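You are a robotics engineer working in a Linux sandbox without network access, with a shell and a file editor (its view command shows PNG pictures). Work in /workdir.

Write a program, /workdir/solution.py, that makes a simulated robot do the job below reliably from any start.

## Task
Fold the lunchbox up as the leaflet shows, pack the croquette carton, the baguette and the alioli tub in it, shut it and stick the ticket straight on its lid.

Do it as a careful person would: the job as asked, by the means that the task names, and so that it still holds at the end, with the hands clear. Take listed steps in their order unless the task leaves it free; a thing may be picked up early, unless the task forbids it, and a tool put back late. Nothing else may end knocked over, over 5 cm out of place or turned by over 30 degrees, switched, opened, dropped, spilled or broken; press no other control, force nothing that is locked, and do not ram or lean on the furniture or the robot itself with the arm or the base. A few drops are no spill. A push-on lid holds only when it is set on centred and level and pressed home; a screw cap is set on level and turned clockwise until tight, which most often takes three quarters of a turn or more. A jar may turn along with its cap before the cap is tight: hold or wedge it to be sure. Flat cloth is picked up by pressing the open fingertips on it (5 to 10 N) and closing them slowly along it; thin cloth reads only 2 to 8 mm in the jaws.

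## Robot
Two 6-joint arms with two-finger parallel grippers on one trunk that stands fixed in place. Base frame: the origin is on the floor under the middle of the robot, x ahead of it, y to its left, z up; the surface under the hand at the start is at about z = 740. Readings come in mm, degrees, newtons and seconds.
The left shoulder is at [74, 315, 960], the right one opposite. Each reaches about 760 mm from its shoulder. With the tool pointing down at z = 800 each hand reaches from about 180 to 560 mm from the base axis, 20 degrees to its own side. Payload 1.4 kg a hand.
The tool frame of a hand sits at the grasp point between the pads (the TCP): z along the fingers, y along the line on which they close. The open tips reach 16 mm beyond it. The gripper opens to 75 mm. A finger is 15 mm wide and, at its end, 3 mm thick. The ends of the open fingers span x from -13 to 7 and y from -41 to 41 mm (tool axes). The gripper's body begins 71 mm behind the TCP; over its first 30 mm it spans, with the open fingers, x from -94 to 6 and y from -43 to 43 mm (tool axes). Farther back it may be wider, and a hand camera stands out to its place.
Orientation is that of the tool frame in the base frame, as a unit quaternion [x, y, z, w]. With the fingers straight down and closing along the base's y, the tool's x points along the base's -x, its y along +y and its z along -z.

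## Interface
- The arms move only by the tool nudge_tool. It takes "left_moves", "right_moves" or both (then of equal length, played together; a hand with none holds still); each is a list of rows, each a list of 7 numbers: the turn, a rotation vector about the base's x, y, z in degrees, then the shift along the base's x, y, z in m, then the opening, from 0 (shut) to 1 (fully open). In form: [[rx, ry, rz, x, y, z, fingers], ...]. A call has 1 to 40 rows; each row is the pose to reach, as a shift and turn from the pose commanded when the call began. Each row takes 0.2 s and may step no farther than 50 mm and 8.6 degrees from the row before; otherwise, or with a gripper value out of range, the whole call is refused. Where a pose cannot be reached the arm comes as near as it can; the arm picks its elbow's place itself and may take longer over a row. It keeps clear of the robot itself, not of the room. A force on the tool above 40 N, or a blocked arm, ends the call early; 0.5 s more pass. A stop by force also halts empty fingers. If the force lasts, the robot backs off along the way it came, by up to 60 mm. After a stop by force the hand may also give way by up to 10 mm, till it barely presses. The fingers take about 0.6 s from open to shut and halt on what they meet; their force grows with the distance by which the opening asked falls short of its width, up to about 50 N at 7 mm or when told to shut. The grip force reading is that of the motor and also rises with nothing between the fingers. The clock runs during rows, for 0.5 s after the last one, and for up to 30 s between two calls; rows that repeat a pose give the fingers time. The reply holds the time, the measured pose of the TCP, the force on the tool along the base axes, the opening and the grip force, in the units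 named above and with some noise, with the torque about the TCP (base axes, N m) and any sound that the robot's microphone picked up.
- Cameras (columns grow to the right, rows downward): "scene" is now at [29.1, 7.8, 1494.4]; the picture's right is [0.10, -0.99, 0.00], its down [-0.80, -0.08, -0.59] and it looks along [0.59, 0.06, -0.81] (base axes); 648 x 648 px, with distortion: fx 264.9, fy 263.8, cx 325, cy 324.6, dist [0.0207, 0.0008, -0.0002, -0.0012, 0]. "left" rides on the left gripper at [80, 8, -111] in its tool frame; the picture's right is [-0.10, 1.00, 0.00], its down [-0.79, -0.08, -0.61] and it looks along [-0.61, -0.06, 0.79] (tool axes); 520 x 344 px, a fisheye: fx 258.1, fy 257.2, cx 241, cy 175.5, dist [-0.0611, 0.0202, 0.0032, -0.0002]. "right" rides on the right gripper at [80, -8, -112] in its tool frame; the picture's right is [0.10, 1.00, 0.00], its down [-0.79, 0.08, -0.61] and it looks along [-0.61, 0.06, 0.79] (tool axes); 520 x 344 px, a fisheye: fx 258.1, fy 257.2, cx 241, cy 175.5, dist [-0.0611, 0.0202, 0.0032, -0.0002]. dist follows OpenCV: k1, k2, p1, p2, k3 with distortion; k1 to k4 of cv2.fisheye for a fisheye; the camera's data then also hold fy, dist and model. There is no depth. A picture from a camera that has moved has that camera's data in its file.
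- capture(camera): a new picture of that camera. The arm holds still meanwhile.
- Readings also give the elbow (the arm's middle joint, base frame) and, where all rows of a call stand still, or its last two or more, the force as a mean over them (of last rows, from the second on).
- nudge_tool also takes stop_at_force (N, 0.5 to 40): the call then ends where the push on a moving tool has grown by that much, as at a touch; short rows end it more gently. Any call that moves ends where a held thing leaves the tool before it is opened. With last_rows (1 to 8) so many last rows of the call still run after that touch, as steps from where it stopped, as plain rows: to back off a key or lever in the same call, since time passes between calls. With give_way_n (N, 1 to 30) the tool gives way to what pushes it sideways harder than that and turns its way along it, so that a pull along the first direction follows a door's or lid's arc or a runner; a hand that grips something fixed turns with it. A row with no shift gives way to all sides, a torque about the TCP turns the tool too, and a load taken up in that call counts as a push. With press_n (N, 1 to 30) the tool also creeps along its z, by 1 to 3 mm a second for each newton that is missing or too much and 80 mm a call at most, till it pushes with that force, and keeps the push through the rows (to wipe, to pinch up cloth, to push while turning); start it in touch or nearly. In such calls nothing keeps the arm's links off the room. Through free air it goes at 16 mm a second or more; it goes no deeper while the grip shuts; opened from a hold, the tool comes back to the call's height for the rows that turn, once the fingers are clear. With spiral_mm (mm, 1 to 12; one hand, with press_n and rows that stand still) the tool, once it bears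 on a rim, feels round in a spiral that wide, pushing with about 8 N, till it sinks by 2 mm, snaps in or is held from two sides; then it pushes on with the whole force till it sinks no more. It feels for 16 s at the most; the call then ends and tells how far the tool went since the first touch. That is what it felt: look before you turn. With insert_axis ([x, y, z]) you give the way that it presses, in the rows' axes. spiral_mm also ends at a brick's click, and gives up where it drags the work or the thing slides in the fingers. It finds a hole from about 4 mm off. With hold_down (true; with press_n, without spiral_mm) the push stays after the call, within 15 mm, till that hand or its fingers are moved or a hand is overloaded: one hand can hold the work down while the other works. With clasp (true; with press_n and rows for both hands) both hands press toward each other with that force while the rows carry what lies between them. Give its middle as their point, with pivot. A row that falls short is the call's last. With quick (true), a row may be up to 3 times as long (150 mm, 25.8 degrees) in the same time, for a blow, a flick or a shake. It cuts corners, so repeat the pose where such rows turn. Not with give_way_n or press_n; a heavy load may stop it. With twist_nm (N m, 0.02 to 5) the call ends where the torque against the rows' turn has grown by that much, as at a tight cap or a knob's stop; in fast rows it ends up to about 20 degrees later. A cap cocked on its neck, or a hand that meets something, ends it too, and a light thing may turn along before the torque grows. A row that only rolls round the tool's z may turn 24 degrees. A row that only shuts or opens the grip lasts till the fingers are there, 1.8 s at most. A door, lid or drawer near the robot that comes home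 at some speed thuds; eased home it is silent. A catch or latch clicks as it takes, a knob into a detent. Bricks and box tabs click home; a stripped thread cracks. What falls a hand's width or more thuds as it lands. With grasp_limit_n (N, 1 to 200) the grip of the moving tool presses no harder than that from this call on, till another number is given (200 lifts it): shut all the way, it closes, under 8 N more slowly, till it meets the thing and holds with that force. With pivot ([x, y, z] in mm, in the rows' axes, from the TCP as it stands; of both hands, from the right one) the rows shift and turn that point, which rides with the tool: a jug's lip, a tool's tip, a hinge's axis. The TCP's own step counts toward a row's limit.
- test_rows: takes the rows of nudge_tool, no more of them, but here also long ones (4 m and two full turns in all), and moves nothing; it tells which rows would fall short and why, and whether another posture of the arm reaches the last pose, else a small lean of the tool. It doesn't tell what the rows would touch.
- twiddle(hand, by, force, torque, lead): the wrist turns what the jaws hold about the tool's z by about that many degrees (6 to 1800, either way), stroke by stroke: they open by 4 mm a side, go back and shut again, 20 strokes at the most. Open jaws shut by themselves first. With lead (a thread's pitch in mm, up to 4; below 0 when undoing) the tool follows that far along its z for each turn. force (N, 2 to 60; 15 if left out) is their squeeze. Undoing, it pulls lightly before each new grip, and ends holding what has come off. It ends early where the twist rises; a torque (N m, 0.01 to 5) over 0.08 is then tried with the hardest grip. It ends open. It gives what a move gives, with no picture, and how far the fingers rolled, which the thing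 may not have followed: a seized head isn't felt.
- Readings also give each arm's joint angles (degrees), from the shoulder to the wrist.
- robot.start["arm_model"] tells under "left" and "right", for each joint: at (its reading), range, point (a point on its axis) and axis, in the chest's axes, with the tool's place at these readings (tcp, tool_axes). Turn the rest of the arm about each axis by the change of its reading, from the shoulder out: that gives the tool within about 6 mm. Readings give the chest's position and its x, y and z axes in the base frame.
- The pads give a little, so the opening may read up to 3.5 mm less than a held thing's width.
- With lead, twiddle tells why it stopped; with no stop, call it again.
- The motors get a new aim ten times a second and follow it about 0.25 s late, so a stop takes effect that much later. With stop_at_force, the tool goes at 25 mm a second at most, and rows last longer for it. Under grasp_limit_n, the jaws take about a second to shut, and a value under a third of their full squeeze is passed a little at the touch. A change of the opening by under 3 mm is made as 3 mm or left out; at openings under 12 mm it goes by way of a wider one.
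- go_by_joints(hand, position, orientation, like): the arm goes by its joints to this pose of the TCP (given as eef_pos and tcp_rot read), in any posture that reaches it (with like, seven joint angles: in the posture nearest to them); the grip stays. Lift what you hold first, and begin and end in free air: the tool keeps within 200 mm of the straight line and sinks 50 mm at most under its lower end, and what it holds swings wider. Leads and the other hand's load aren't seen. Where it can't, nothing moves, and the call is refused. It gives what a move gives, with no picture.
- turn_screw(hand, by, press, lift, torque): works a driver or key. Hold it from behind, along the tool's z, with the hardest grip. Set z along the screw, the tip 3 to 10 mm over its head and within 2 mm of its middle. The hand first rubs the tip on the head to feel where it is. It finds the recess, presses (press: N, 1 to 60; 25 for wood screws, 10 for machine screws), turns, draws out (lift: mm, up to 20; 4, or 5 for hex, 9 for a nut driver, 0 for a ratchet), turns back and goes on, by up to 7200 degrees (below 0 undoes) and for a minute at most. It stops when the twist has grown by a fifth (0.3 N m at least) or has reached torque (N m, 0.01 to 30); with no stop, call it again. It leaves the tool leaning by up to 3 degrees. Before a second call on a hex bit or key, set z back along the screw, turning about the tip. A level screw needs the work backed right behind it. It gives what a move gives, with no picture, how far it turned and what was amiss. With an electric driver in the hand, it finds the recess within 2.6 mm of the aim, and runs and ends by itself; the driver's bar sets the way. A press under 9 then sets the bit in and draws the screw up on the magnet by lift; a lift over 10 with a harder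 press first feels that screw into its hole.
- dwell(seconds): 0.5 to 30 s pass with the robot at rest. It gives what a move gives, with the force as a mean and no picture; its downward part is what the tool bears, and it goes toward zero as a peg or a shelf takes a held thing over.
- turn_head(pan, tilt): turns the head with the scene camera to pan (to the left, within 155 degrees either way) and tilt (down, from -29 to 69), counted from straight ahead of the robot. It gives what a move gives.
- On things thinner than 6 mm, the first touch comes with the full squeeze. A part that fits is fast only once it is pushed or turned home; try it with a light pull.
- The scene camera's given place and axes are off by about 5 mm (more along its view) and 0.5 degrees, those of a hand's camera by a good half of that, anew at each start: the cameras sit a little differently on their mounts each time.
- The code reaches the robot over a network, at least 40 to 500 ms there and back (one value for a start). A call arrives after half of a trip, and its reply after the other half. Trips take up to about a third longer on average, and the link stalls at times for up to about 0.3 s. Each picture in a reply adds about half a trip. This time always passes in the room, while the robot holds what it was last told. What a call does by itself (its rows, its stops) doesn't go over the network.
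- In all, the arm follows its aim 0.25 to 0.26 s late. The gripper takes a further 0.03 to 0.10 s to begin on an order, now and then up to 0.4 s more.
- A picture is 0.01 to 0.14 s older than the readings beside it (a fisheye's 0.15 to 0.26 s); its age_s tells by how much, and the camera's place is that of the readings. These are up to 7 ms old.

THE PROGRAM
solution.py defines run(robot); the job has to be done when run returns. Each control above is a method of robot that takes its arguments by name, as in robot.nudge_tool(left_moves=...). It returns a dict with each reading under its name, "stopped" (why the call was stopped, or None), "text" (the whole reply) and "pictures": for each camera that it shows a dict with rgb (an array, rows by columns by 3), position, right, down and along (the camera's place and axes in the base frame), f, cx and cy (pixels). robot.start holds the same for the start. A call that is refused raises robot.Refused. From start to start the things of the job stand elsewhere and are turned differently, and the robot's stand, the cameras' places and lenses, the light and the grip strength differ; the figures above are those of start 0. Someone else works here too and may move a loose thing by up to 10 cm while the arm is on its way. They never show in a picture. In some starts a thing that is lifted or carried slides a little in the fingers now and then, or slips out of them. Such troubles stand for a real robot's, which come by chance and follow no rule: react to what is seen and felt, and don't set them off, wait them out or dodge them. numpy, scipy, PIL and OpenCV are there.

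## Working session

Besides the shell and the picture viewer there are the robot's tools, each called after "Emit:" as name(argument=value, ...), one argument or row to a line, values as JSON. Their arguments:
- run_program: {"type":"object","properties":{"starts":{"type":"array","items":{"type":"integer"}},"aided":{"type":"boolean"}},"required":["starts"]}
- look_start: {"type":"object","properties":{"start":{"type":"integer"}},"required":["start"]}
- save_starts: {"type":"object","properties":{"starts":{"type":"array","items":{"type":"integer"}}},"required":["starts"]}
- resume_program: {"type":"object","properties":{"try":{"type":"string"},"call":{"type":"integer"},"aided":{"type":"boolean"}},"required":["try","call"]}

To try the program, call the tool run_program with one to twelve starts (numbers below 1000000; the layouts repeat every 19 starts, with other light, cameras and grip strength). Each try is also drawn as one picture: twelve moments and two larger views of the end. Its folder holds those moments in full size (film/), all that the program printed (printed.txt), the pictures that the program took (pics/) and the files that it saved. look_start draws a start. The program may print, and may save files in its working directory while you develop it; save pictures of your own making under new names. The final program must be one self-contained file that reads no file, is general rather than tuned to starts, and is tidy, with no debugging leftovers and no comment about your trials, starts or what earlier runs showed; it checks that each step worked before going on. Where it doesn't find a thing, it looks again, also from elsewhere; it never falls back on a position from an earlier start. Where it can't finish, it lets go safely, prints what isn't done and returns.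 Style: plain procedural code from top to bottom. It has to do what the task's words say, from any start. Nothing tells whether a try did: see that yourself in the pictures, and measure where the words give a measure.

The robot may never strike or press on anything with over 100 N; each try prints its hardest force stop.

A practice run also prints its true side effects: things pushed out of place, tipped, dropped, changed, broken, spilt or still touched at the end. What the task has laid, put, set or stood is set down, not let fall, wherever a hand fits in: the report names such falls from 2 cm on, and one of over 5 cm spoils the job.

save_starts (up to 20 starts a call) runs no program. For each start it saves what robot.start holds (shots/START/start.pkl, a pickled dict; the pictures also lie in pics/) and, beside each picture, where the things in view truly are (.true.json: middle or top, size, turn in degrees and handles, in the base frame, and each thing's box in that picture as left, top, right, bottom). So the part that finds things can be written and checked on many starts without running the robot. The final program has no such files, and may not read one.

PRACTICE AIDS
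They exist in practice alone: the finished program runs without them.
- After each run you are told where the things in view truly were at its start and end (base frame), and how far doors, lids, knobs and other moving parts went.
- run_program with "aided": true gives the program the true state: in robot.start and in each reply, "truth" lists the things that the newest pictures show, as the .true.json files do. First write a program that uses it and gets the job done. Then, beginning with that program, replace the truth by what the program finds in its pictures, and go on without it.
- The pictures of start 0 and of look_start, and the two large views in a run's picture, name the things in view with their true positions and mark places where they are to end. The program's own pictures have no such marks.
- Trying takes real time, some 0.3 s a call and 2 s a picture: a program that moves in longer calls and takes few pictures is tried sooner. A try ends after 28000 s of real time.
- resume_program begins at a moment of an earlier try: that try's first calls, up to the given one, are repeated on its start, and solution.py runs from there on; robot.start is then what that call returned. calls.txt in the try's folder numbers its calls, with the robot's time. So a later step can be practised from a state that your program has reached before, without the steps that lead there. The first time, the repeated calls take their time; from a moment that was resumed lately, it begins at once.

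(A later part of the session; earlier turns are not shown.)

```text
truly, at the start (base frame, mm): lunchbox middle [439.0, -112.0, 741.0], turned -116.0 degrees; croquette carton middle [623.0, 165.0, 756.0], turned -178.0 degrees; lunchbox inside top [443.0, -114.0, 743.0], turned -116.0 degrees; baguette middle [639.0, 89.0, 755.0], turned 174.0 degrees; alioli tub middle [430.0, 330.0, 762.0], turned 98.0 degrees; ticket middle [528.0, -492.0, 815.0], turned -66.0 degrees; lunchbox right front ear middle [300.0, -185.0, 741.0], turned to -0.0 degrees (shut 90.0, open 0.0); lunchbox right outer wall middle [379.0, -233.0, 741.0], turned to 0.0 degrees (shut 90.0, open 0.0); lunchbox right wall top middle [364.0, -264.0, 741.0], turned to 0.0 degrees (shut 90.0, open 0.0); lunchbox front wall middle [356.0, -71.0, 741.0], turned to 0.0 degrees (shut 90.0, open 0.0); lunchbox right inner wall middle [348.0, -295.0, 741.0], turned to 0.0 degrees (shut 90.0, open 0.0); lunchbox right back ear middle [465.0, -267.0, 741.0], turned to 0.0 degrees (shut 90.0, open 0.0); lunchbox back wall middle [523.0, -154.0, 741.0], turned to -0.0 degrees (shut 90.0, open 0.0); lunchbox right lid wing middle [554.0, -298.0, 741.0], turned to 0.0 degrees (shut 90.0, open 0.0); lunchbox left front ear middle [414.0, 43.0, 741.0], turned to -0.0 degrees (shut 90.0, open 0.0); lunchbox left outer wall middle [499.0, 9.0, 741.0], turned to 0.0 degrees (shut 90.0, open 0.0)
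truly, at the end (base frame, mm): ticket middle [393.0, -24.0, 804.0], turned -91.0 degrees; label feeder middle [567.0, -474.0, 777.0], turned -66.0 degrees; lunchbox left wall top middle [389.0, 98.0, 805.0], turned to 90.1 degrees (shut 90.0, open 0.0); lunchbox right wall top middle [393.0, -102.0, 805.0], turned to 90.2 degrees (shut 90.0, open 0.0); lunchbox left outer wall middle [389.0, 101.0, 773.0], turned to 89.6 degrees (shut 90.0, open 0.0); lunchbox right outer wall middle [393.0, -106.0, 773.0], turned to 89.6 degrees (shut 90.0, open 0.0); lunchbox left inner wall middle [389.0, 94.0, 773.0], turned to 89.3 degrees (shut 90.0, open 0.0); lunchbox left lid wing middle [390.0, 90.0, 779.0], turned to 89.1 degrees (shut 90.0, open 0.0); lunchbox right inner wall middle [393.0, -99.0, 773.0], turned to 89.1 degrees (shut 90.0, open 0.0)
truly, parts that move: lunchbox right front ear turns from 90 (shut) to 0 (open) degrees: -0 at the start, -0 to 172 on the way, 89.5 at the end; lunchbox right outer wall turns from 90 (shut) to 0 (open) degrees: 0 at the start, 0 to 90.4 on the way, 89.6 at the end; lunchbox right wall top turns from 90 (shut) to 0 (open) degrees: 0 at the start, 0 to 99.8 on the way, 90.2 at the end; lunchbox front wall turns from 90 (shut) to 0 (open) degrees: 0 at the start, 0 to 127.1 on the way, 89.3 at the end; lunchbox right inner wall turns from 90 (shut) to 0 (open) degrees: 0 at the start, -0.3 to 106.6 on the way, 89.1 at the end; lunchbox right back ear turns from 90 (shut) to 0 (open) degrees: 0 at the start, 0 to 172 on the way, 89.5 at the end; lunchbox back wall turns from 90 (shut) to 0 (open) degrees: -0 at the start, -0 to 91.2 on the way, 91.1 at the end; lunchbox right lid wing turns from 90 (shut) to 0 (open) degrees: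 0 at the start, 0 to 153.9 on the way, 89 at the end
#110 make room: the baguette has moved

start 128: the program ran to its end; ended at 1192 s after 877 calls; force stops 1, the hardest at 40 N; side effects: none; picture: runs/106_start128/film.png
truly, at the start (base frame, mm): lunchbox middle [315.0, -8.0, 741.0], turned -85.0 degrees; croquette carton middle [628.0, 435.0, 756.0], turned 79.0 degrees; lunchbox inside top [319.0, -7.0, 743.0], turned -85.0 degrees; baguette middle [445.0, 270.0, 755.0], turned -60.0 degrees; alioli tub middle [619.0, 202.0, 762.0], turned 127.0 degrees; ticket middle [523.0, -338.0, 815.0], turned -83.0 degrees; lunchbox right front ear middle [236.0, -143.0, 741.0], turned to -0.0 degrees (shut 90.0, open 0.0); lunchbox front wall middle [223.0, -16.0, 741.0], turned to 0.0 degrees (shut 90.0, open 0.0); lunchbox right outer wall middle [328.0, -142.0, 741.0], turned to 0.0 degrees (shut 90.0, open 0.0); lunchbox right wall top middle [331.0, -177.0, 741.0], turned to 0.0 degrees (shut 90.0, open 0.0); lunchbox right inner wall middle [334.0, -211.0, 741.0], turned to 0.0 degrees (shut 90.0, open 0.0); lunchbox right back ear middle [418.0, -126.0, 741.0], turned to 0.0 degrees (shut 90.0, open 0.0); lunchbox back wall middle [408.0, 1.0, 741.0], turned to -0.0 degrees (shut 90.0, open 0.0); lunchbox left front ear middle [212.0, 111.0, 741.0], turned to -0.0 degrees (shut 90.0, open 0.0); lunchbox left outer wall middle [303.0, 127.0, 741.0], turned to 0.0 degrees (shut 90.0, open 0.0); lunchbox left wall top middle [299.0, 161.0, 741.0], turned to 0.0 degrees (shut 90.0, open 0.0)
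truly, at the end (base frame, mm): ticket middle [383.0, -26.0, 804.0], turned -94.0 degrees; lunchbox right wall top middle [383.0, -103.0, 805.0], turned to 89.6 degrees (shut 90.0, open 0.0); label feeder middle [566.0, -333.0, 777.0], turned -83.0 degrees; lunchbox left wall top middle [386.0, 97.0, 804.0], turned to 90.6 degrees (shut 90.0, open 0.0); lunchbox right outer wall middle [383.0, -107.0, 773.0], turned to 89.6 degrees (shut 90.0, open 0.0); lunchbox right inner wall middle [383.0, -100.0, 774.0], turned to 89.7 degrees (shut 90.0, open 0.0); lunchbox right lid wing middle [383.0, -96.0, 779.0], turned to 89.1 degrees (shut 90.0, open 0.0); lunchbox left outer wall middle [386.0, 100.0, 773.0], turned to 89.6 degrees (shut 90.0, open 0.0); lunchbox left inner wall middle [386.0, 93.0, 773.0], turned to 88.7 degrees (shut 90.0, open 0.0); lunchbox left lid wing middle [386.0, 89.0, 779.0], turned to 89.1 degrees (shut 90.0, open 0.0)
truly, parts that move: lunchbox right front ear turns from 90 (shut) to 0 (open) degrees: -0 at the start, -0 to 172 on the way, 89.5 at the end; lunchbox front wall turns from 90 (shut) to 0 (open) degrees: 0 at the start, 0 to 121 on the way, 89.4 at the end; lunchbox right outer wall turns from 90 (shut) to 0 (open) degrees: 0 at the start, 0 to 90.4 on the way, 89.6 at the end; lunchbox right wall top turns from 90 (shut) to 0 (open) degrees: 0 at the start, 0 to 99.7 on the way, 89.6 at the end; lunchbox right inner wall turns from 90 (shut) to 0 (open) degrees: 0 at the start, 0 to 107.3 on the way, 89.7 at the end; lunchbox right back ear turns from 90 (shut) to 0 (open) degrees: 0 at the start, 0 to 172 on the way, 89.6 at the end; lunchbox back wall turns from 90 (shut) to 0 (open) degrees: -0 at the start, -0 to 91.2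 on the way, 91 at the end; lunchbox left front ear turns from 90 (shut) to 0 (open) degrees: -0 at the start, -0 to 172 on the way, 89.5 at the end

start 129: the program ran to its end; ended at 1501 s after 1037 calls; force stops 0; side effects: none; picture: runs/106_start129/film.png
truly, at the start (base frame, mm): lunchbox middle [376.0, -50.0, 741.0], turned -106.0 degrees; croquette carton middle [646.0, 148.0, 756.0], turned -68.0 degrees; lunchbox inside top [380.0, -52.0, 743.0], turned -106.0 degrees; baguette middle [417.0, 315.0, 755.0], turned 68.0 degrees; alioli tub middle [589.0, 343.0, 762.0], turned 121.0 degrees; ticket middle [568.0, -440.0, 815.0], turned -108.0 degrees; lunchbox right front ear middle [252.0, -147.0, 741.0], turned to -0.0 degrees (shut 90.0, open 0.0); lunchbox front wall middle [287.0, -24.0, 741.0], turned to 0.0 degrees (shut 90.0, open 0.0); lunchbox right outer wall middle [338.0, -180.0, 741.0], turned to 0.0 degrees (shut 90.0, open 0.0); lunchbox right wall top middle [328.0, -213.0, 741.0], turned to 0.0 degrees (shut 90.0, open 0.0); lunchbox right inner wall middle [318.0, -246.0, 741.0], turned to 0.0 degrees (shut 90.0, open 0.0); lunchbox right back ear middle [428.0, -199.0, 741.0], turned to 0.0 degrees (shut 90.0, open 0.0); lunchbox back wall middle [465.0, -77.0, 741.0], turned to -0.0 degrees (shut 90.0, open 0.0); lunchbox left front ear middle [324.0, 98.0, 741.0], turned to -0.0 degrees (shut 90.0, open 0.0); lunchbox left outer wall middle [414.0, 79.0, 741.0], turned to 0.0 degrees (shut 90.0, open 0.0); lunchbox left wall top middle [424.0, 112.0, 741.0], turned to 0.0 degrees (shut 90.0, open 0.0)
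truly, at the end (base frame, mm): ticket middle [396.0, -20.0, 804.0], turned -91.0 degrees; lunchbox left wall top middle [390.0, 106.0, 804.0], turned to 91.0 degrees (shut 90.0, open 0.0); lunchbox right wall top middle [393.0, -95.0, 805.0], turned to 90.1 degrees (shut 90.0, open 0.0); lunchbox left outer wall middle [390.0, 109.0, 773.0], turned to 89.6 degrees (shut 90.0, open 0.0); lunchbox right outer wall middle [393.0, -98.0, 773.0], turned to 89.6 degrees (shut 90.0, open 0.0); lunchbox left inner wall middle [390.0, 102.0, 773.0], turned to 88.4 degrees (shut 90.0, open 0.0); lunchbox left lid wing middle [391.0, 98.0, 779.0], turned to 89.1 degrees (shut 90.0, open 0.0); lunchbox right inner wall middle [393.0, -91.0, 773.0], turned to 89.2 degrees (shut 90.0, open 0.0); label feeder middle [609.0, -453.0, 777.0], turned -108.0 degrees
truly, parts that move: lunchbox right front ear turns from 90 (shut) to 0 (open) degrees: -0 at the start, -0 to 172 on the way, 89.5 at the end; lunchbox front wall turns from 90 (shut) to 0 (open) degrees: 0 at the start, 0 to 127.2 on the way, 89.3 at the end; lunchbox right outer wall turns from 90 (shut) to 0 (open) degrees: 0 at the start, 0 to 90.4 on the way, 89.6 at the end; lunchbox right wall top turns from 90 (shut) to 0 (open) degrees: 0 at the start, 0 to 99.6 on the way, 90.1 at the end; lunchbox right inner wall turns from 90 (shut) to 0 (open) degrees: 0 at the start, 0 to 107.7 on the way, 89.2 at the end; lunchbox right back ear turns from 90 (shut) to 0 (open) degrees: 0 at the start, 0 to 172 on the way, 89.8 at the end; lunchbox back wall turns from 90 (shut) to 0 (open) degrees: -0 at the start, -0 to 91.2 on the way, 91 at the end; lunchbox left front ear turns from 90 (shut) to 0 (open) degrees: -0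 at the start, -0 to 172 on the way, 89.5 at the end
#393 crease the front wall: it did not take

start 130: the program ran to its end; ended at 1334 s after 934 calls; force stops 0; side effects: none; picture: runs/106_start130/film.png
truly, at the start (base frame, mm): lunchbox middle [255.0, -33.0, 741.0], turned -77.0 degrees; croquette carton middle [397.0, 320.0, 756.0], turned -55.0 degrees; lunchbox inside top [259.0, -32.0, 743.0], turned -77.0 degrees; baguette middle [433.0, 203.0, 755.0], turned -6.0 degrees; alioli tub middle [546.0, 368.0, 762.0], turned 117.0 degrees; ticket middle [374.0, -455.0, 815.0], turned -85.0 degrees; lunchbox left lid wing middle [409.0, 121.0, 741.0], turned to 0.0 degrees (shut 90.0, open 0.0); lunchbox left back ear middle [315.0, 112.0, 741.0], turned to 0.0 degrees (shut 90.0, open 0.0); lunchbox right outer wall middle [286.0, -165.0, 741.0], turned to 0.0 degrees (shut 90.0, open 0.0); lunchbox front wall middle [165.0, -55.0, 741.0], turned to 0.0 degrees (shut 90.0, open 0.0); lunchbox right front ear middle [195.0, -178.0, 741.0], turned to -0.0 degrees (shut 90.0, open 0.0); lunchbox right wall top middle [294.0, -199.0, 741.0], turned to 0.0 degrees (shut 90.0, open 0.0); lunchbox left inner wall middle [208.0, 165.0, 741.0], turned to 0.0 degrees (shut 90.0, open 0.0); lunchbox back wall middle [346.0, -12.0, 741.0], turned to -0.0 degrees (shut 90.0, open 0.0); lunchbox right back ear middle [373.0, -136.0, 741.0], turned to 0.0 degrees (shut 90.0, open 0.0); lunchbox left wall top middle [216.0, 132.0, 741.0], turned to 0.0 degrees (shut 90.0, open 0.0)
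truly, at the end (base frame, mm): ticket middle [403.0, -31.0, 805.0], turned -86.0 degrees; label feeder middle [417.0, -451.0, 777.0], turned -85.0 degrees; lunchbox right wall top middle [403.0, -111.0, 805.0], turned to 89.5 degrees (shut 90.0, open 0.0); lunchbox left wall top middle [397.0, 89.0, 804.0], turned to 91.0 degrees (shut 90.0, open 0.0); lunchbox right outer wall middle [404.0, -114.0, 773.0], turned to 89.6 degrees (shut 90.0, open 0.0); lunchbox left outer wall middle [397.0, 93.0, 773.0], turned to 89.6 degrees (shut 90.0, open 0.0); lunchbox right inner wall middle [403.0, -107.0, 774.0], turned to 89.8 degrees (shut 90.0, open 0.0); lunchbox left inner wall middle [397.0, 86.0, 773.0], turned to 88.4 degrees (shut 90.0, open 0.0); lunchbox left lid wing middle [398.0, 82.0, 779.0], turned to 89.1 degrees (shut 90.0, open 0.0)
truly, parts that move: lunchbox left lid wing turns from 90 (shut) to 0 (open) degrees: 0 at the start, -1.3 to 156.6 on the way, 89.1 at the end; lunchbox left back ear turns from 90 (shut) to 0 (open) degrees: 0 at the start, 0 to 172 on the way, 89.5 at the end; lunchbox right outer wall turns from 90 (shut) to 0 (open) degrees: 0 at the start, 0 to 90.4 on the way, 89.6 at the end; lunchbox front wall turns from 90 (shut) to 0 (open) degrees: 0 at the start, 0 to 126.5 on the way, 89.2 at the end; lunchbox right front ear turns from 90 (shut) to 0 (open) degrees: -0 at the start, -0 to 172 on the way, 89.5 at the end; lunchbox right wall top turns from 90 (shut) to 0 (open) degrees: 0 at the start, 0 to 99.8 on the way, 89.5 at the end; lunchbox left inner wall turns from 90 (shut) to 0 (open) degrees: 0 at the start, 0 to 97.6 on the way, 88.4 at the end; lunchbox back wall turns from 90 (shut) to 0 (open) degrees: -0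 at the start, -0 to 91.2 on the way, 91.2 at the end
#557 pack the baguette: something slipped out of the fingers

start 131: the program ran to its end; ended at 1345 s after 961 calls; force stops 0; side effects: none; picture: runs/106_start131/film.png
truly, at the start (base frame, mm): lunchbox middle [341.0, 74.0, 741.0], turned -118.0 degrees; croquette carton middle [577.0, 290.0, 756.0], turned 157.0 degrees; lunchbox inside top [344.0, 72.0, 743.0], turned -118.0 degrees; baguette middle [318.0, 436.0, 755.0], turned 63.0 degrees; alioli tub middle [279.0, 295.0, 762.0], turned 89.0 degrees; ticket middle [442.0, -407.0, 815.0], turned -53.0 degrees; lunchbox right outer wall middle [277.0, -45.0, 741.0], turned to 0.0 degrees (shut 90.0, open 0.0); lunchbox left front ear middle [320.0, 230.0, 741.0], turned to -0.0 degrees (shut 90.0, open 0.0); lunchbox right wall top middle [260.0, -75.0, 741.0], turned to 0.0 degrees (shut 90.0, open 0.0); lunchbox right front ear middle [200.0, 5.0, 741.0], turned to -0.0 degrees (shut 90.0, open 0.0); lunchbox right inner wall middle [244.0, -106.0, 741.0], turned to 0.0 degrees (shut 90.0, open 0.0); lunchbox right back ear middle [361.0, -81.0, 741.0], turned to 0.0 degrees (shut 90.0, open 0.0); lunchbox left outer wall middle [404.0, 193.0, 741.0], turned to 0.0 degrees (shut 90.0, open 0.0); lunchbox left wall top middle [421.0, 224.0, 741.0], turned to 0.0 degrees (shut 90.0, open 0.0); lunchbox front wall middle [259.0, 118.0, 741.0], turned to 0.0 degrees (shut 90.0, open 0.0); lunchbox left inner wall middle [437.0, 254.0, 741.0], turned to 0.0 degrees (shut 90.0, open 0.0)
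truly, at the end (base frame, mm): ticket middle [400.0, -21.0, 804.0], turned -88.0 degrees; label feeder middle [476.0, -381.0, 777.0], turned -53.0 degrees; lunchbox left wall top middle [391.0, 101.0, 805.0], turned to 89.7 degrees (shut 90.0, open 0.0); lunchbox right wall top middle [398.0, -100.0, 805.0], turned to 89.0 degrees (shut 90.0, open 0.0); lunchbox left outer wall middle [390.0, 104.0, 773.0], turned to 89.6 degrees (shut 90.0, open 0.0); lunchbox right outer wall middle [398.0, -103.0, 773.0], turned to 89.6 degrees (shut 90.0, open 0.0); lunchbox left inner wall middle [391.0, 97.0, 774.0], turned to 89.7 degrees (shut 90.0, open 0.0); lunchbox right inner wall middle [398.0, -96.0, 774.0], turned to 90.3 degrees (shut 90.0, open 0.0); lunchbox left lid wing middle [391.0, 93.0, 779.0], turned to 89.1 degrees (shut 90.0, open 0.0)
truly, parts that move: lunchbox right outer wall turns from 90 (shut) to 0 (open) degrees: 0 at the start, 0 to 90.4 on the way, 89.6 at the end; lunchbox left front ear turns from 90 (shut) to 0 (open) degrees: -0 at the start, -0 to 172 on the way, 89.5 at the end; lunchbox right wall top turns from 90 (shut) to 0 (open) degrees: 0 at the start, 0 to 99.5 on the way, 89 at the end; lunchbox right front ear turns from 90 (shut) to 0 (open) degrees: -0 at the start, -0 to 172 on the way, 89.5 at the end; lunchbox right inner wall turns from 90 (shut) to 0 (open) degrees: 0 at the start, 0 to 109.7 on the way, 90.3 at the end; lunchbox right back ear turns from 90 (shut) to 0 (open) degrees: 0 at the start, 0 to 172 on the way, 89.8 at the end; lunchbox left outer wall turns from 90 (shut) to 0 (open) degrees: 0 at the start, 0 to 90.4 on the way, 89.6 at the end; lunchbox left wall top turns from 90 (shut) to 0 (open) degrees: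 0 at the start, 0 to 98.8 on the way, 89.7 at the end
#73 make room: the alioli tub has moved
#884 shut the lid: it did not take

start 132: the program ran to its end; ended at 1004 s after 778 calls; force stops 0; side effects: none; picture: runs/106_start132/film.png
truly, at the start (base frame, mm): lunchbox middle [356.0, -50.0, 741.0], turned -95.0 degrees; croquette carton middle [543.0, 220.0, 756.0], turned -140.0 degrees; lunchbox inside top [360.0, -51.0, 743.0], turned -95.0 degrees; baguette middle [365.0, 292.0, 755.0], turned 95.0 degrees; alioli tub middle [737.0, 324.0, 762.0], turned 120.0 degrees; ticket middle [438.0, -430.0, 815.0], turned -116.0 degrees; lunchbox front wall middle [264.0, -43.0, 741.0], turned to 0.0 degrees (shut 90.0, open 0.0); lunchbox right outer wall middle [345.0, -185.0, 741.0], turned to 0.0 degrees (shut 90.0, open 0.0); lunchbox right front ear middle [254.0, -170.0, 741.0], turned to -0.0 degrees (shut 90.0, open 0.0); lunchbox back wall middle [449.0, -58.0, 741.0], turned to -0.0 degrees (shut 90.0, open 0.0); lunchbox right wall top middle [342.0, -220.0, 741.0], turned to 0.0 degrees (shut 90.0, open 0.0); lunchbox right back ear middle [437.0, -185.0, 741.0], turned to 0.0 degrees (shut 90.0, open 0.0); lunchbox right inner wall middle [339.0, -254.0, 741.0], turned to 0.0 degrees (shut 90.0, open 0.0); lunchbox left outer wall middle [368.0, 84.0, 741.0], turned to 0.0 degrees (shut 90.0, open 0.0); lunchbox left front ear middle [276.0, 84.0, 741.0], turned to -0.0 degrees (shut 90.0, open 0.0); lunchbox left back ear middle [459.0, 69.0, 741.0], turned to 0.0 degrees (shut 90.0, open 0.0)
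truly, at the end (base frame, mm): lunchbox middle [396.0, -3.0, 741.0], turned -89.0 degrees; croquette carton middle [379.0, -32.0, 759.0], turned 91.0 degrees; lunchbox inside top [400.0, -3.0, 743.0], turned -89.0 degrees; baguette middle [428.0, -22.0, 758.0], turned 92.0 degrees; alioli tub middle [824.0, 311.0, 762.0], turned 120.0 degrees; ticket middle [438.0, -430.0, 815.0], turned -116.0 degrees; label feeder middle [477.0, -448.0, 777.0], turned -116.0 degrees; lunchbox left lid wing middle [457.0, 114.0, 865.0], turned to 0.0 degrees (shut 90.0, open 0.0); lunchbox right lid wing middle [461.0, -117.0, 865.0], turned to 0.0 degrees (shut 90.0, open 0.0); lunchbox right wall top middle [397.0, -103.0, 805.0], turned to 90.3 degrees (shut 90.0, open 0.0); lunchbox left wall top middle [394.0, 97.0, 805.0], turned to 89.5 degrees (shut 90.0, open 0.0); lunchbox right outer wall middle [397.0, -106.0, 773.0], turned to 89.6 degrees (shut 90.0, open 0.0); lunchbox left outer wall middle [394.0, 101.0, 773.0], turned to 89.6 degrees (shut 90.0, open 0.0); lunchbox right inner wall middle [397.0, -99.0, 773.0], turned to 89.0 degrees (shut 90.0, open 0.0); lunchbox left inner wall middle [394.0, 94.0, 774.0], turned to 89.8 degrees (shut 90.0, open 0.0)
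truly, parts that move: lunchbox front wall turns from 90 (shut) to 0 (open) degrees: 0 at the start, 0 to 124.7 on the way, 89 at the end; lunchbox right outer wall turns from 90 (shut) to 0 (open) degrees: 0 at the start, 0 to 90.4 on the way, 89.6 at the end; lunchbox right front ear turns from 90 (shut) to 0 (open) degrees: -0 at the start, -0 to 172 on the way, 89.5 at the end; lunchbox back wall turns from 90 (shut) to 0 (open) degrees: -0 at the start, -0 to 89.2 on the way, 89.2 at the end; lunchbox right wall top turns from 90 (shut) to 0 (open) degrees: 0 at the start, 0 to 99.6 on the way, 90.3 at the end; lunchbox right back ear turns from 90 (shut) to 0 (open) degrees: 0 at the start, 0 to 172 on the way, 89.5 at the end; lunchbox right inner wall turns from 90 (shut) to 0 (open) degrees: 0 at the start, -0.1 to 107.6 on the way, 89 at the end; lunchbox left outer wall turns from 90 (shut) to 0 (open) degrees: 0 at the start, 0 to 90.4 on the way, 89.6 at the end
#659 pack the alioli tub: the alioli tub has moved
#675 pack the alioli tub: the fingers cannot get at the alioli tub
#691 pack the alioli tub: the fingers cannot get at the alioli tub
#707 pack the alioli tub: the fingers cannot get at the alioli tub
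#723 pack the alioli tub: the fingers cannot get at the alioli tub
#739 pack the alioli tub: the fingers cannot get at the alioli tub
#755 pack the alioli tub: the fingers cannot get at the alioli tub
#771 pack the alioli tub: the fingers cannot get at the alioli tub
#771 Not done: pack the alioli tub, fold the lid's flaps, crease the lid, shut the lid, stick the ticket on, press the lid home

start 133: the program ran to its end; ended at 1567 s after 1025 calls; force stops 0; side effects: order roll was dropped, not set down; baguette was let fall 9 cm into its place; picture: runs/106_start133/film.png
truly, at the start (base frame, mm): lunchbox middle [313.0, 19.0, 741.0], turned -72.0 degrees; croquette carton middle [469.0, 294.0, 756.0], turned 56.0 degrees; lunchbox inside top [317.0, 20.0, 743.0], turned -72.0 degrees; baguette middle [677.0, 387.0, 755.0], turned -51.0 degrees; alioli tub middle [497.0, 415.0, 762.0], turned 90.0 degrees; ticket middle [498.0, -266.0, 815.0], turned -70.0 degrees; lunchbox front wall middle [225.0, -10.0, 741.0], turned to 0.0 degrees (shut 90.0, open 0.0); lunchbox right front ear middle [266.0, -131.0, 741.0], turned to -0.0 degrees (shut 90.0, open 0.0); lunchbox right outer wall middle [356.0, -109.0, 741.0], turned to 0.0 degrees (shut 90.0, open 0.0); lunchbox right wall top middle [367.0, -142.0, 741.0], turned to 0.0 degrees (shut 90.0, open 0.0); lunchbox left inner wall middle [248.0, 213.0, 741.0], turned to 0.0 degrees (shut 90.0, open 0.0); lunchbox back wall middle [401.0, 48.0, 741.0], turned to -0.0 degrees (shut 90.0, open 0.0); lunchbox left wall top middle [259.0, 180.0, 741.0], turned to 0.0 degrees (shut 90.0, open 0.0); lunchbox right back ear middle [440.0, -73.0, 741.0], turned to 0.0 degrees (shut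 90.0, open 0.0); lunchbox right inner wall middle [378.0, -175.0, 741.0], turned to 0.0 degrees (shut 90.0, open 0.0); lunchbox left front ear middle [186.0, 111.0, 741.0], turned to -0.0 degrees (shut 90.0, open 0.0)
truly, at the end (base frame, mm): ticket middle [402.0, -15.0, 804.0], turned -90.0 degrees; lunchbox left wall top middle [394.0, 107.0, 804.0], turned to 90.6 degrees (shut 90.0, open 0.0); label feeder middle [539.0, -251.0, 777.0], turned -70.0 degrees; lunchbox right wall top middle [396.0, -93.0, 805.0], turned to 90.0 degrees (shut 90.0, open 0.0); lunchbox left outer wall middle [394.0, 111.0, 773.0], turned to 89.6 degrees (shut 90.0, open 0.0); lunchbox left inner wall middle [394.0, 104.0, 773.0], turned to 88.8 degrees (shut 90.0, open 0.0); lunchbox left lid wing middle [394.0, 100.0, 779.0], turned to 89.1 degrees (shut 90.0, open 0.0); lunchbox right outer wall middle [396.0, -96.0, 773.0], turned to 89.6 degrees (shut 90.0, open 0.0); lunchbox right inner wall middle [396.0, -89.0, 774.0], turned to 89.4 degrees (shut 90.0, open 0.0)
truly, parts that move: lunchbox front wall turns from 90 (shut) to 0 (open) degrees: 0 at the start, 0 to 124.1 on the way, 89.3 at the end; lunchbox right front ear turns from 90 (shut) to 0 (open) degrees: -0 at the start, -0 to 172 on the way, 89.5 at the end; lunchbox right outer wall turns from 90 (shut) to 0 (open) degrees: 0 at the start, 0 to 90.4 on the way, 89.6 at the end; lunchbox right wall top turns from 90 (shut) to 0 (open) degrees: 0 at the start, -0.1 to 98.7 on the way, 90 at the end; lunchbox left inner wall turns from 90 (shut) to 0 (open) degrees: 0 at the start, 0 to 97.6 on the way, 88.8 at the end; lunchbox back wall turns from 90 (shut) to 0 (open) degrees: -0 at the start, -0 to 91.2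 on the way, 91.1 at the end; lunchbox left wall top turns from 90 (shut) to 0 (open) degrees: 0 at the start, 0 to 99.6 on the way, 90.6 at the end; lunchbox right back ear turns from 90 (shut) to 0 (open) degrees: 0 at the start, 0 to 172 on the way, 89.5 at the end
#601 pack the baguette: something slipped out of the fingers

start 134: the program ran to its end; ended at 1758 s after 1075 calls; force stops 1, the hardest at 51 N; side effects: order roll was dropped, not set down; baguette was let fall 8 cm into its place; picture: runs/106_start134/film.png
truly, at the start (base frame, mm): lunchbox middle [303.0, 21.0, 741.0], turned -99.0 degrees; croquette carton middle [638.0, 239.0, 756.0], turned -94.0 degrees; lunchbox inside top [307.0, 20.0, 743.0], turned -99.0 degrees; baguette middle [487.0, 229.0, 755.0], turned -50.0 degrees; alioli tub middle [265.0, 286.0, 762.0], turned 88.0 degrees; ticket middle [372.0, -409.0, 815.0], turned -100.0 degrees; lunchbox left inner wall middle [334.0, 222.0, 741.0], turned to 0.0 degrees (shut 90.0, open 0.0); lunchbox left wall top middle [329.0, 188.0, 741.0], turned to 0.0 degrees (shut 90.0, open 0.0); lunchbox left outer wall middle [323.0, 154.0, 741.0], turned to 0.0 degrees (shut 90.0, open 0.0); lunchbox left front ear middle [232.0, 160.0, 741.0], turned to -0.0 degrees (shut 90.0, open 0.0); lunchbox right outer wall middle [282.0, -113.0, 741.0], turned to 0.0 degrees (shut 90.0, open 0.0); lunchbox right front ear middle [193.0, -91.0, 741.0], turned to -0.0 degrees (shut 90.0, open 0.0); lunchbox right wall top middle [277.0, -147.0, 741.0], turned to 0.0 degrees (shut 90.0, open 0.0); lunchbox left back ear middle [413.0, 133.0, 741.0], turned to 0.0 degrees (shut 90.0, open 0.0); lunchbox front wall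 middle [211.0, 35.0, 741.0], turned to 0.0 degrees (shut 90.0, open 0.0); lunchbox right inner wall middle [272.0, -181.0, 741.0], turned to 0.0 degrees (shut 90.0, open 0.0)
truly, at the end (base frame, mm): lunchbox middle [426.0, -9.0, 741.0], turned -76.0 degrees; croquette carton middle [420.0, -42.0, 759.0], turned 104.0 degrees; lunchbox inside top [430.0, -8.0, 743.0], turned -76.0 degrees; baguette middle [459.0, -14.0, 754.0], turned -75.0 degrees; alioli tub middle [400.0, 45.0, 765.0], turned -89.0 degrees; ticket middle [372.0, -409.0, 815.0], turned -100.0 degrees; label feeder middle [414.0, -417.0, 777.0], turned -100.0 degrees; lunchbox left lid wing middle [458.0, 118.0, 865.0], turned to 0.3 degrees (shut 90.0, open 0.0); lunchbox left wall top middle [402.0, 88.0, 805.0], turned to 90.1 degrees (shut 90.0, open 0.0); lunchbox right wall top middle [450.0, -106.0, 804.0], turned to 90.9 degrees (shut 90.0, open 0.0); lunchbox left outer wall middle [401.0, 92.0, 773.0], turned to 89.6 degrees (shut 90.0, open 0.0); lunchbox left inner wall middle [403.0, 85.0, 773.0], turned to 89.2 degrees (shut 90.0, open 0.0); lunchbox right lid wing middle [513.0, -106.0, 865.0], turned to 0.0 degrees (shut 90.0, open 0.0); lunchbox right outer wall middle [451.0, -109.0, 773.0], turned to 89.6 degrees (shut 90.0, open 0.0); lunchbox right inner wall middle [449.0, -103.0, 773.0], turned to 88.4 degrees (shut 90.0, open 0.0)
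truly, parts that move: lunchbox left inner wall turns from 90 (shut) to 0 (open) degrees: 0 at the start, 0 to 110.7 on the way, 89.2 at the end; lunchbox left wall top turns from 90 (shut) to 0 (open) degrees: 0 at the start, 0 to 98.6 on the way, 90.1 at the end; lunchbox left outer wall turns from 90 (shut) to 0 (open) degrees: 0 at the start, 0 to 90.4 on the way, 89.6 at the end; lunchbox left front ear turns from 90 (shut) to 0 (open) degrees: -0 at the start, -0 to 172 on the way, 89.5 at the end; lunchbox right outer wall turns from 90 (shut) to 0 (open) degrees: 0 at the start, 0 to 90.4 on the way, 89.6 at the end; lunchbox right front ear turns from 90 (shut) to 0 (open) degrees: -0 at the start, -0 to 172 on the way, 89.5 at the end; lunchbox right wall top turns from 90 (shut) to 0 (open) degrees: 0 at the start, 0 to 99 on the way, 90.9 at the end; lunchbox left back ear turns from 90 (shut) to 0 (open) degrees: 0 at the start, 0 to 172 on the way, 89.5 at the end
#580 pack the baguette: something slipped out of the fingers
#605 pack the baguette: the hand met something on its way to the baguette
#626 pack the baguette: the hand met something on its way to the baguette
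#647 pack the baguette: the hand met something on its way to the baguette
#866 fold the lid's flaps: a place is out of reach
#894 fold the lid's flaps: a place is out of reach
#924 fold the lid's flaps: a place is out of reach
#954 fold the lid's flaps: a place is out of reach
#986 fold the lid's flaps: a place is out of reach
#1013 fold the lid's flaps: a place is out of reach
#1040 fold the lid's flaps: a place is out of reach
#1068 fold the lid's flaps: a place is out of reach
#1068 Not done: fold the lid's flaps, crease the lid, shut the lid, stick the ticket on, press the lid home

start 135: the program ran to its end; ended at 1323 s after 1053 calls; force stops 0; side effects: none; picture: runs/106_start135/film.png
truly, at the start (base frame, mm): lunchbox middle [408.0, 12.0, 741.0], turned -111.0 degrees; croquette carton middle [725.0, 191.0, 756.0], turned 180.0 degrees; lunchbox inside top [412.0, 11.0, 743.0], turned -111.0 degrees; baguette middle [525.0, 315.0, 755.0], turned -71.0 degrees; alioli tub middle [739.0, 339.0, 762.0], turned -168.0 degrees; ticket middle [731.0, -395.0, 815.0], turned -125.0 degrees; lunchbox right front ear middle [277.0, -74.0, 741.0], turned to -0.0 degrees (shut 90.0, open 0.0); lunchbox right outer wall middle [360.0, -114.0, 741.0], turned to 0.0 degrees (shut 90.0, open 0.0); lunchbox front wall middle [322.0, 45.0, 741.0], turned to 0.0 degrees (shut 90.0, open 0.0); lunchbox right wall top middle [348.0, -147.0, 741.0], turned to 0.0 degrees (shut 90.0, open 0.0); lunchbox right inner wall middle [336.0, -179.0, 741.0], turned to 0.0 degrees (shut 90.0, open 0.0); lunchbox left front ear middle [368.0, 164.0, 741.0], turned to -0.0 degrees (shut 90.0, open 0.0); lunchbox left wall top middle [469.0, 171.0,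 741.0], turned to 0.0 degrees (shut 90.0, open 0.0); lunchbox left inner wall middle [481.0, 203.0, 741.0], turned to 0.0 degrees (shut 90.0, open 0.0); lunchbox right back ear middle [449.0, -140.0, 741.0], turned to 0.0 degrees (shut 90.0, open 0.0); lunchbox left outer wall middle [456.0, 138.0, 741.0], turned to 0.0 degrees (shut 90.0, open 0.0)
truly, at the end (base frame, mm): ticket middle [401.0, -17.0, 804.0], turned -89.0 degrees; lunchbox left wall top middle [393.0, 105.0, 805.0], turned to 90.2 degrees (shut 90.0, open 0.0); lunchbox right wall top middle [399.0, -95.0, 805.0], turned to 89.7 degrees (shut 90.0, open 0.0); lunchbox left outer wall middle [393.0, 109.0, 773.0], turned to 89.6 degrees (shut 90.0, open 0.0); lunchbox right outer wall middle [400.0, -98.0, 773.0], turned to 89.6 degrees (shut 90.0, open 0.0); lunchbox left inner wall middle [393.0, 102.0, 773.0], turned to 89.1 degrees (shut 90.0, open 0.0); lunchbox left lid wing middle [394.0, 98.0, 779.0], turned to 89.1 degrees (shut 90.0, open 0.0); lunchbox right inner wall middle [399.0, -91.0, 774.0], turned to 89.7 degrees (shut 90.0, open 0.0)
truly, parts that move: lunchbox right front ear turns from 90 (shut) to 0 (open) degrees: -0 at the start, -0 to 172 on the way, 89.5 at the end; lunchbox right outer wall turns from 90 (shut) to 0 (open) degrees: 0 at the start, 0 to 90.4 on the way, 89.6 at the end; lunchbox front wall turns from 90 (shut) to 0 (open) degrees: 0 at the start, 0 to 124.7 on the way, 89.3 at the end; lunchbox right wall top turns from 90 (shut) to 0 (open) degrees: 0 at the start, 0 to 98.3 on the way, 89.7 at the end; lunchbox right inner wall turns from 90 (shut) to 0 (open) degrees: 0 at the start, 0 to 104.3 on the way, 89.7 at the end; lunchbox left front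 ear turns from 90 (shut) to 0 (open) degrees: -0 at the start, -0 to 172 on the way, 89.5 at the end; lunchbox left wall top turns from 90 (shut) to 0 (open) degrees: 0 at the start, 0 to 98.6 on the way, 90.2 at the end; lunchbox left inner wall turns from 90 (shut) to 0 (open) degrees: 0 at the start, 0 to 110 on the way, 89.1 at the end
#690 pack the alioli tub: the alioli tub has moved
#772 pack the alioli tub: something slipped out of the fingers
```

```bash
cd /workdir && ls src && wc -l src/*.py && cat tmp/lg.py && ls runs | tail -20
```

```text
a_motion.py
b_model.py
c_sight.py
c_track.py
d_tray.py
e_pack.py
f_lid.py
g_ticket.py
h_run.py
  416 src/a_motion.py
  118 src/b_model.py
  206 src/c_sight.py
  260 src/c_track.py
  467 src/d_tray.py
  302 src/e_pack.py
  227 src/f_lid.py
   84 src/g_ticket.py
  130 src/h_run.py
 2210 total
# usage: lg.py RUNGLOB steps(comma) [maxlines] [regex]
import sys,re,glob
steps=[int(s) for s in sys.argv[2].split(',')] if sys.argv[2]!='-' else range(99); mx=int(sys.argv[3]) if len(sys.argv)>3 else 40; rx=sys.argv[4] if len(sys.argv)>4 else ''
for f in sorted(glob.glob('runs/%s/log.txt'%sys.argv[1])):
    print('##',f.split('/')[1]); step=-1; old={}; n=0
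    for l in open(f):
        l=l.rstrip()
        if l.startswith('====='): step=int(l.split()[1]); n=0; 
        if rx and not re.search(rx,l) and not l.startswith('!!'): continue
        if step not in steps: continue
        new={k:int(v) for k,v in re.findall(r'(\w+)=(-?\d+)',l)}
        l=re.sub(r' ?\w+=-?\d+','',l); ch=[]
        for k,v in new.items():
            if abs(old.get(k,999)-v)>2: ch.append('%s%d'%(k,v)); old[k]=v
        if new:
            for k in list(old):
                if k not in new: ch.append(k+'.'); del old[k]
        l=re.sub(r' \d+\.\ds$','',l); l=re.sub(r'(#\d+) t\d+',r'\1',l)
        l=re.sub(r'\[([-\d. ]+)\]',lambda m:'['+','.join('%d'%round(float(x)) for x in m.group(1).split())+']',l)
        l=l.replace('moved [0,0,0]','').replace('| [0,0,0]','|').replace(' e [','e[').replace(' F [','F[')
        n+=1
        if n<=mx: print(re.sub(' +',' ',l).strip(),*ch)
100_start121
100_start122
100_start123
101_start123
102_start123
103_start123
104_start114
105_start114
106_start124
106_start125
106_start126
106_start127
106_start128
106_start129
106_start130
106_start131
106_start132
106_start133
106_start134
106_start135
```

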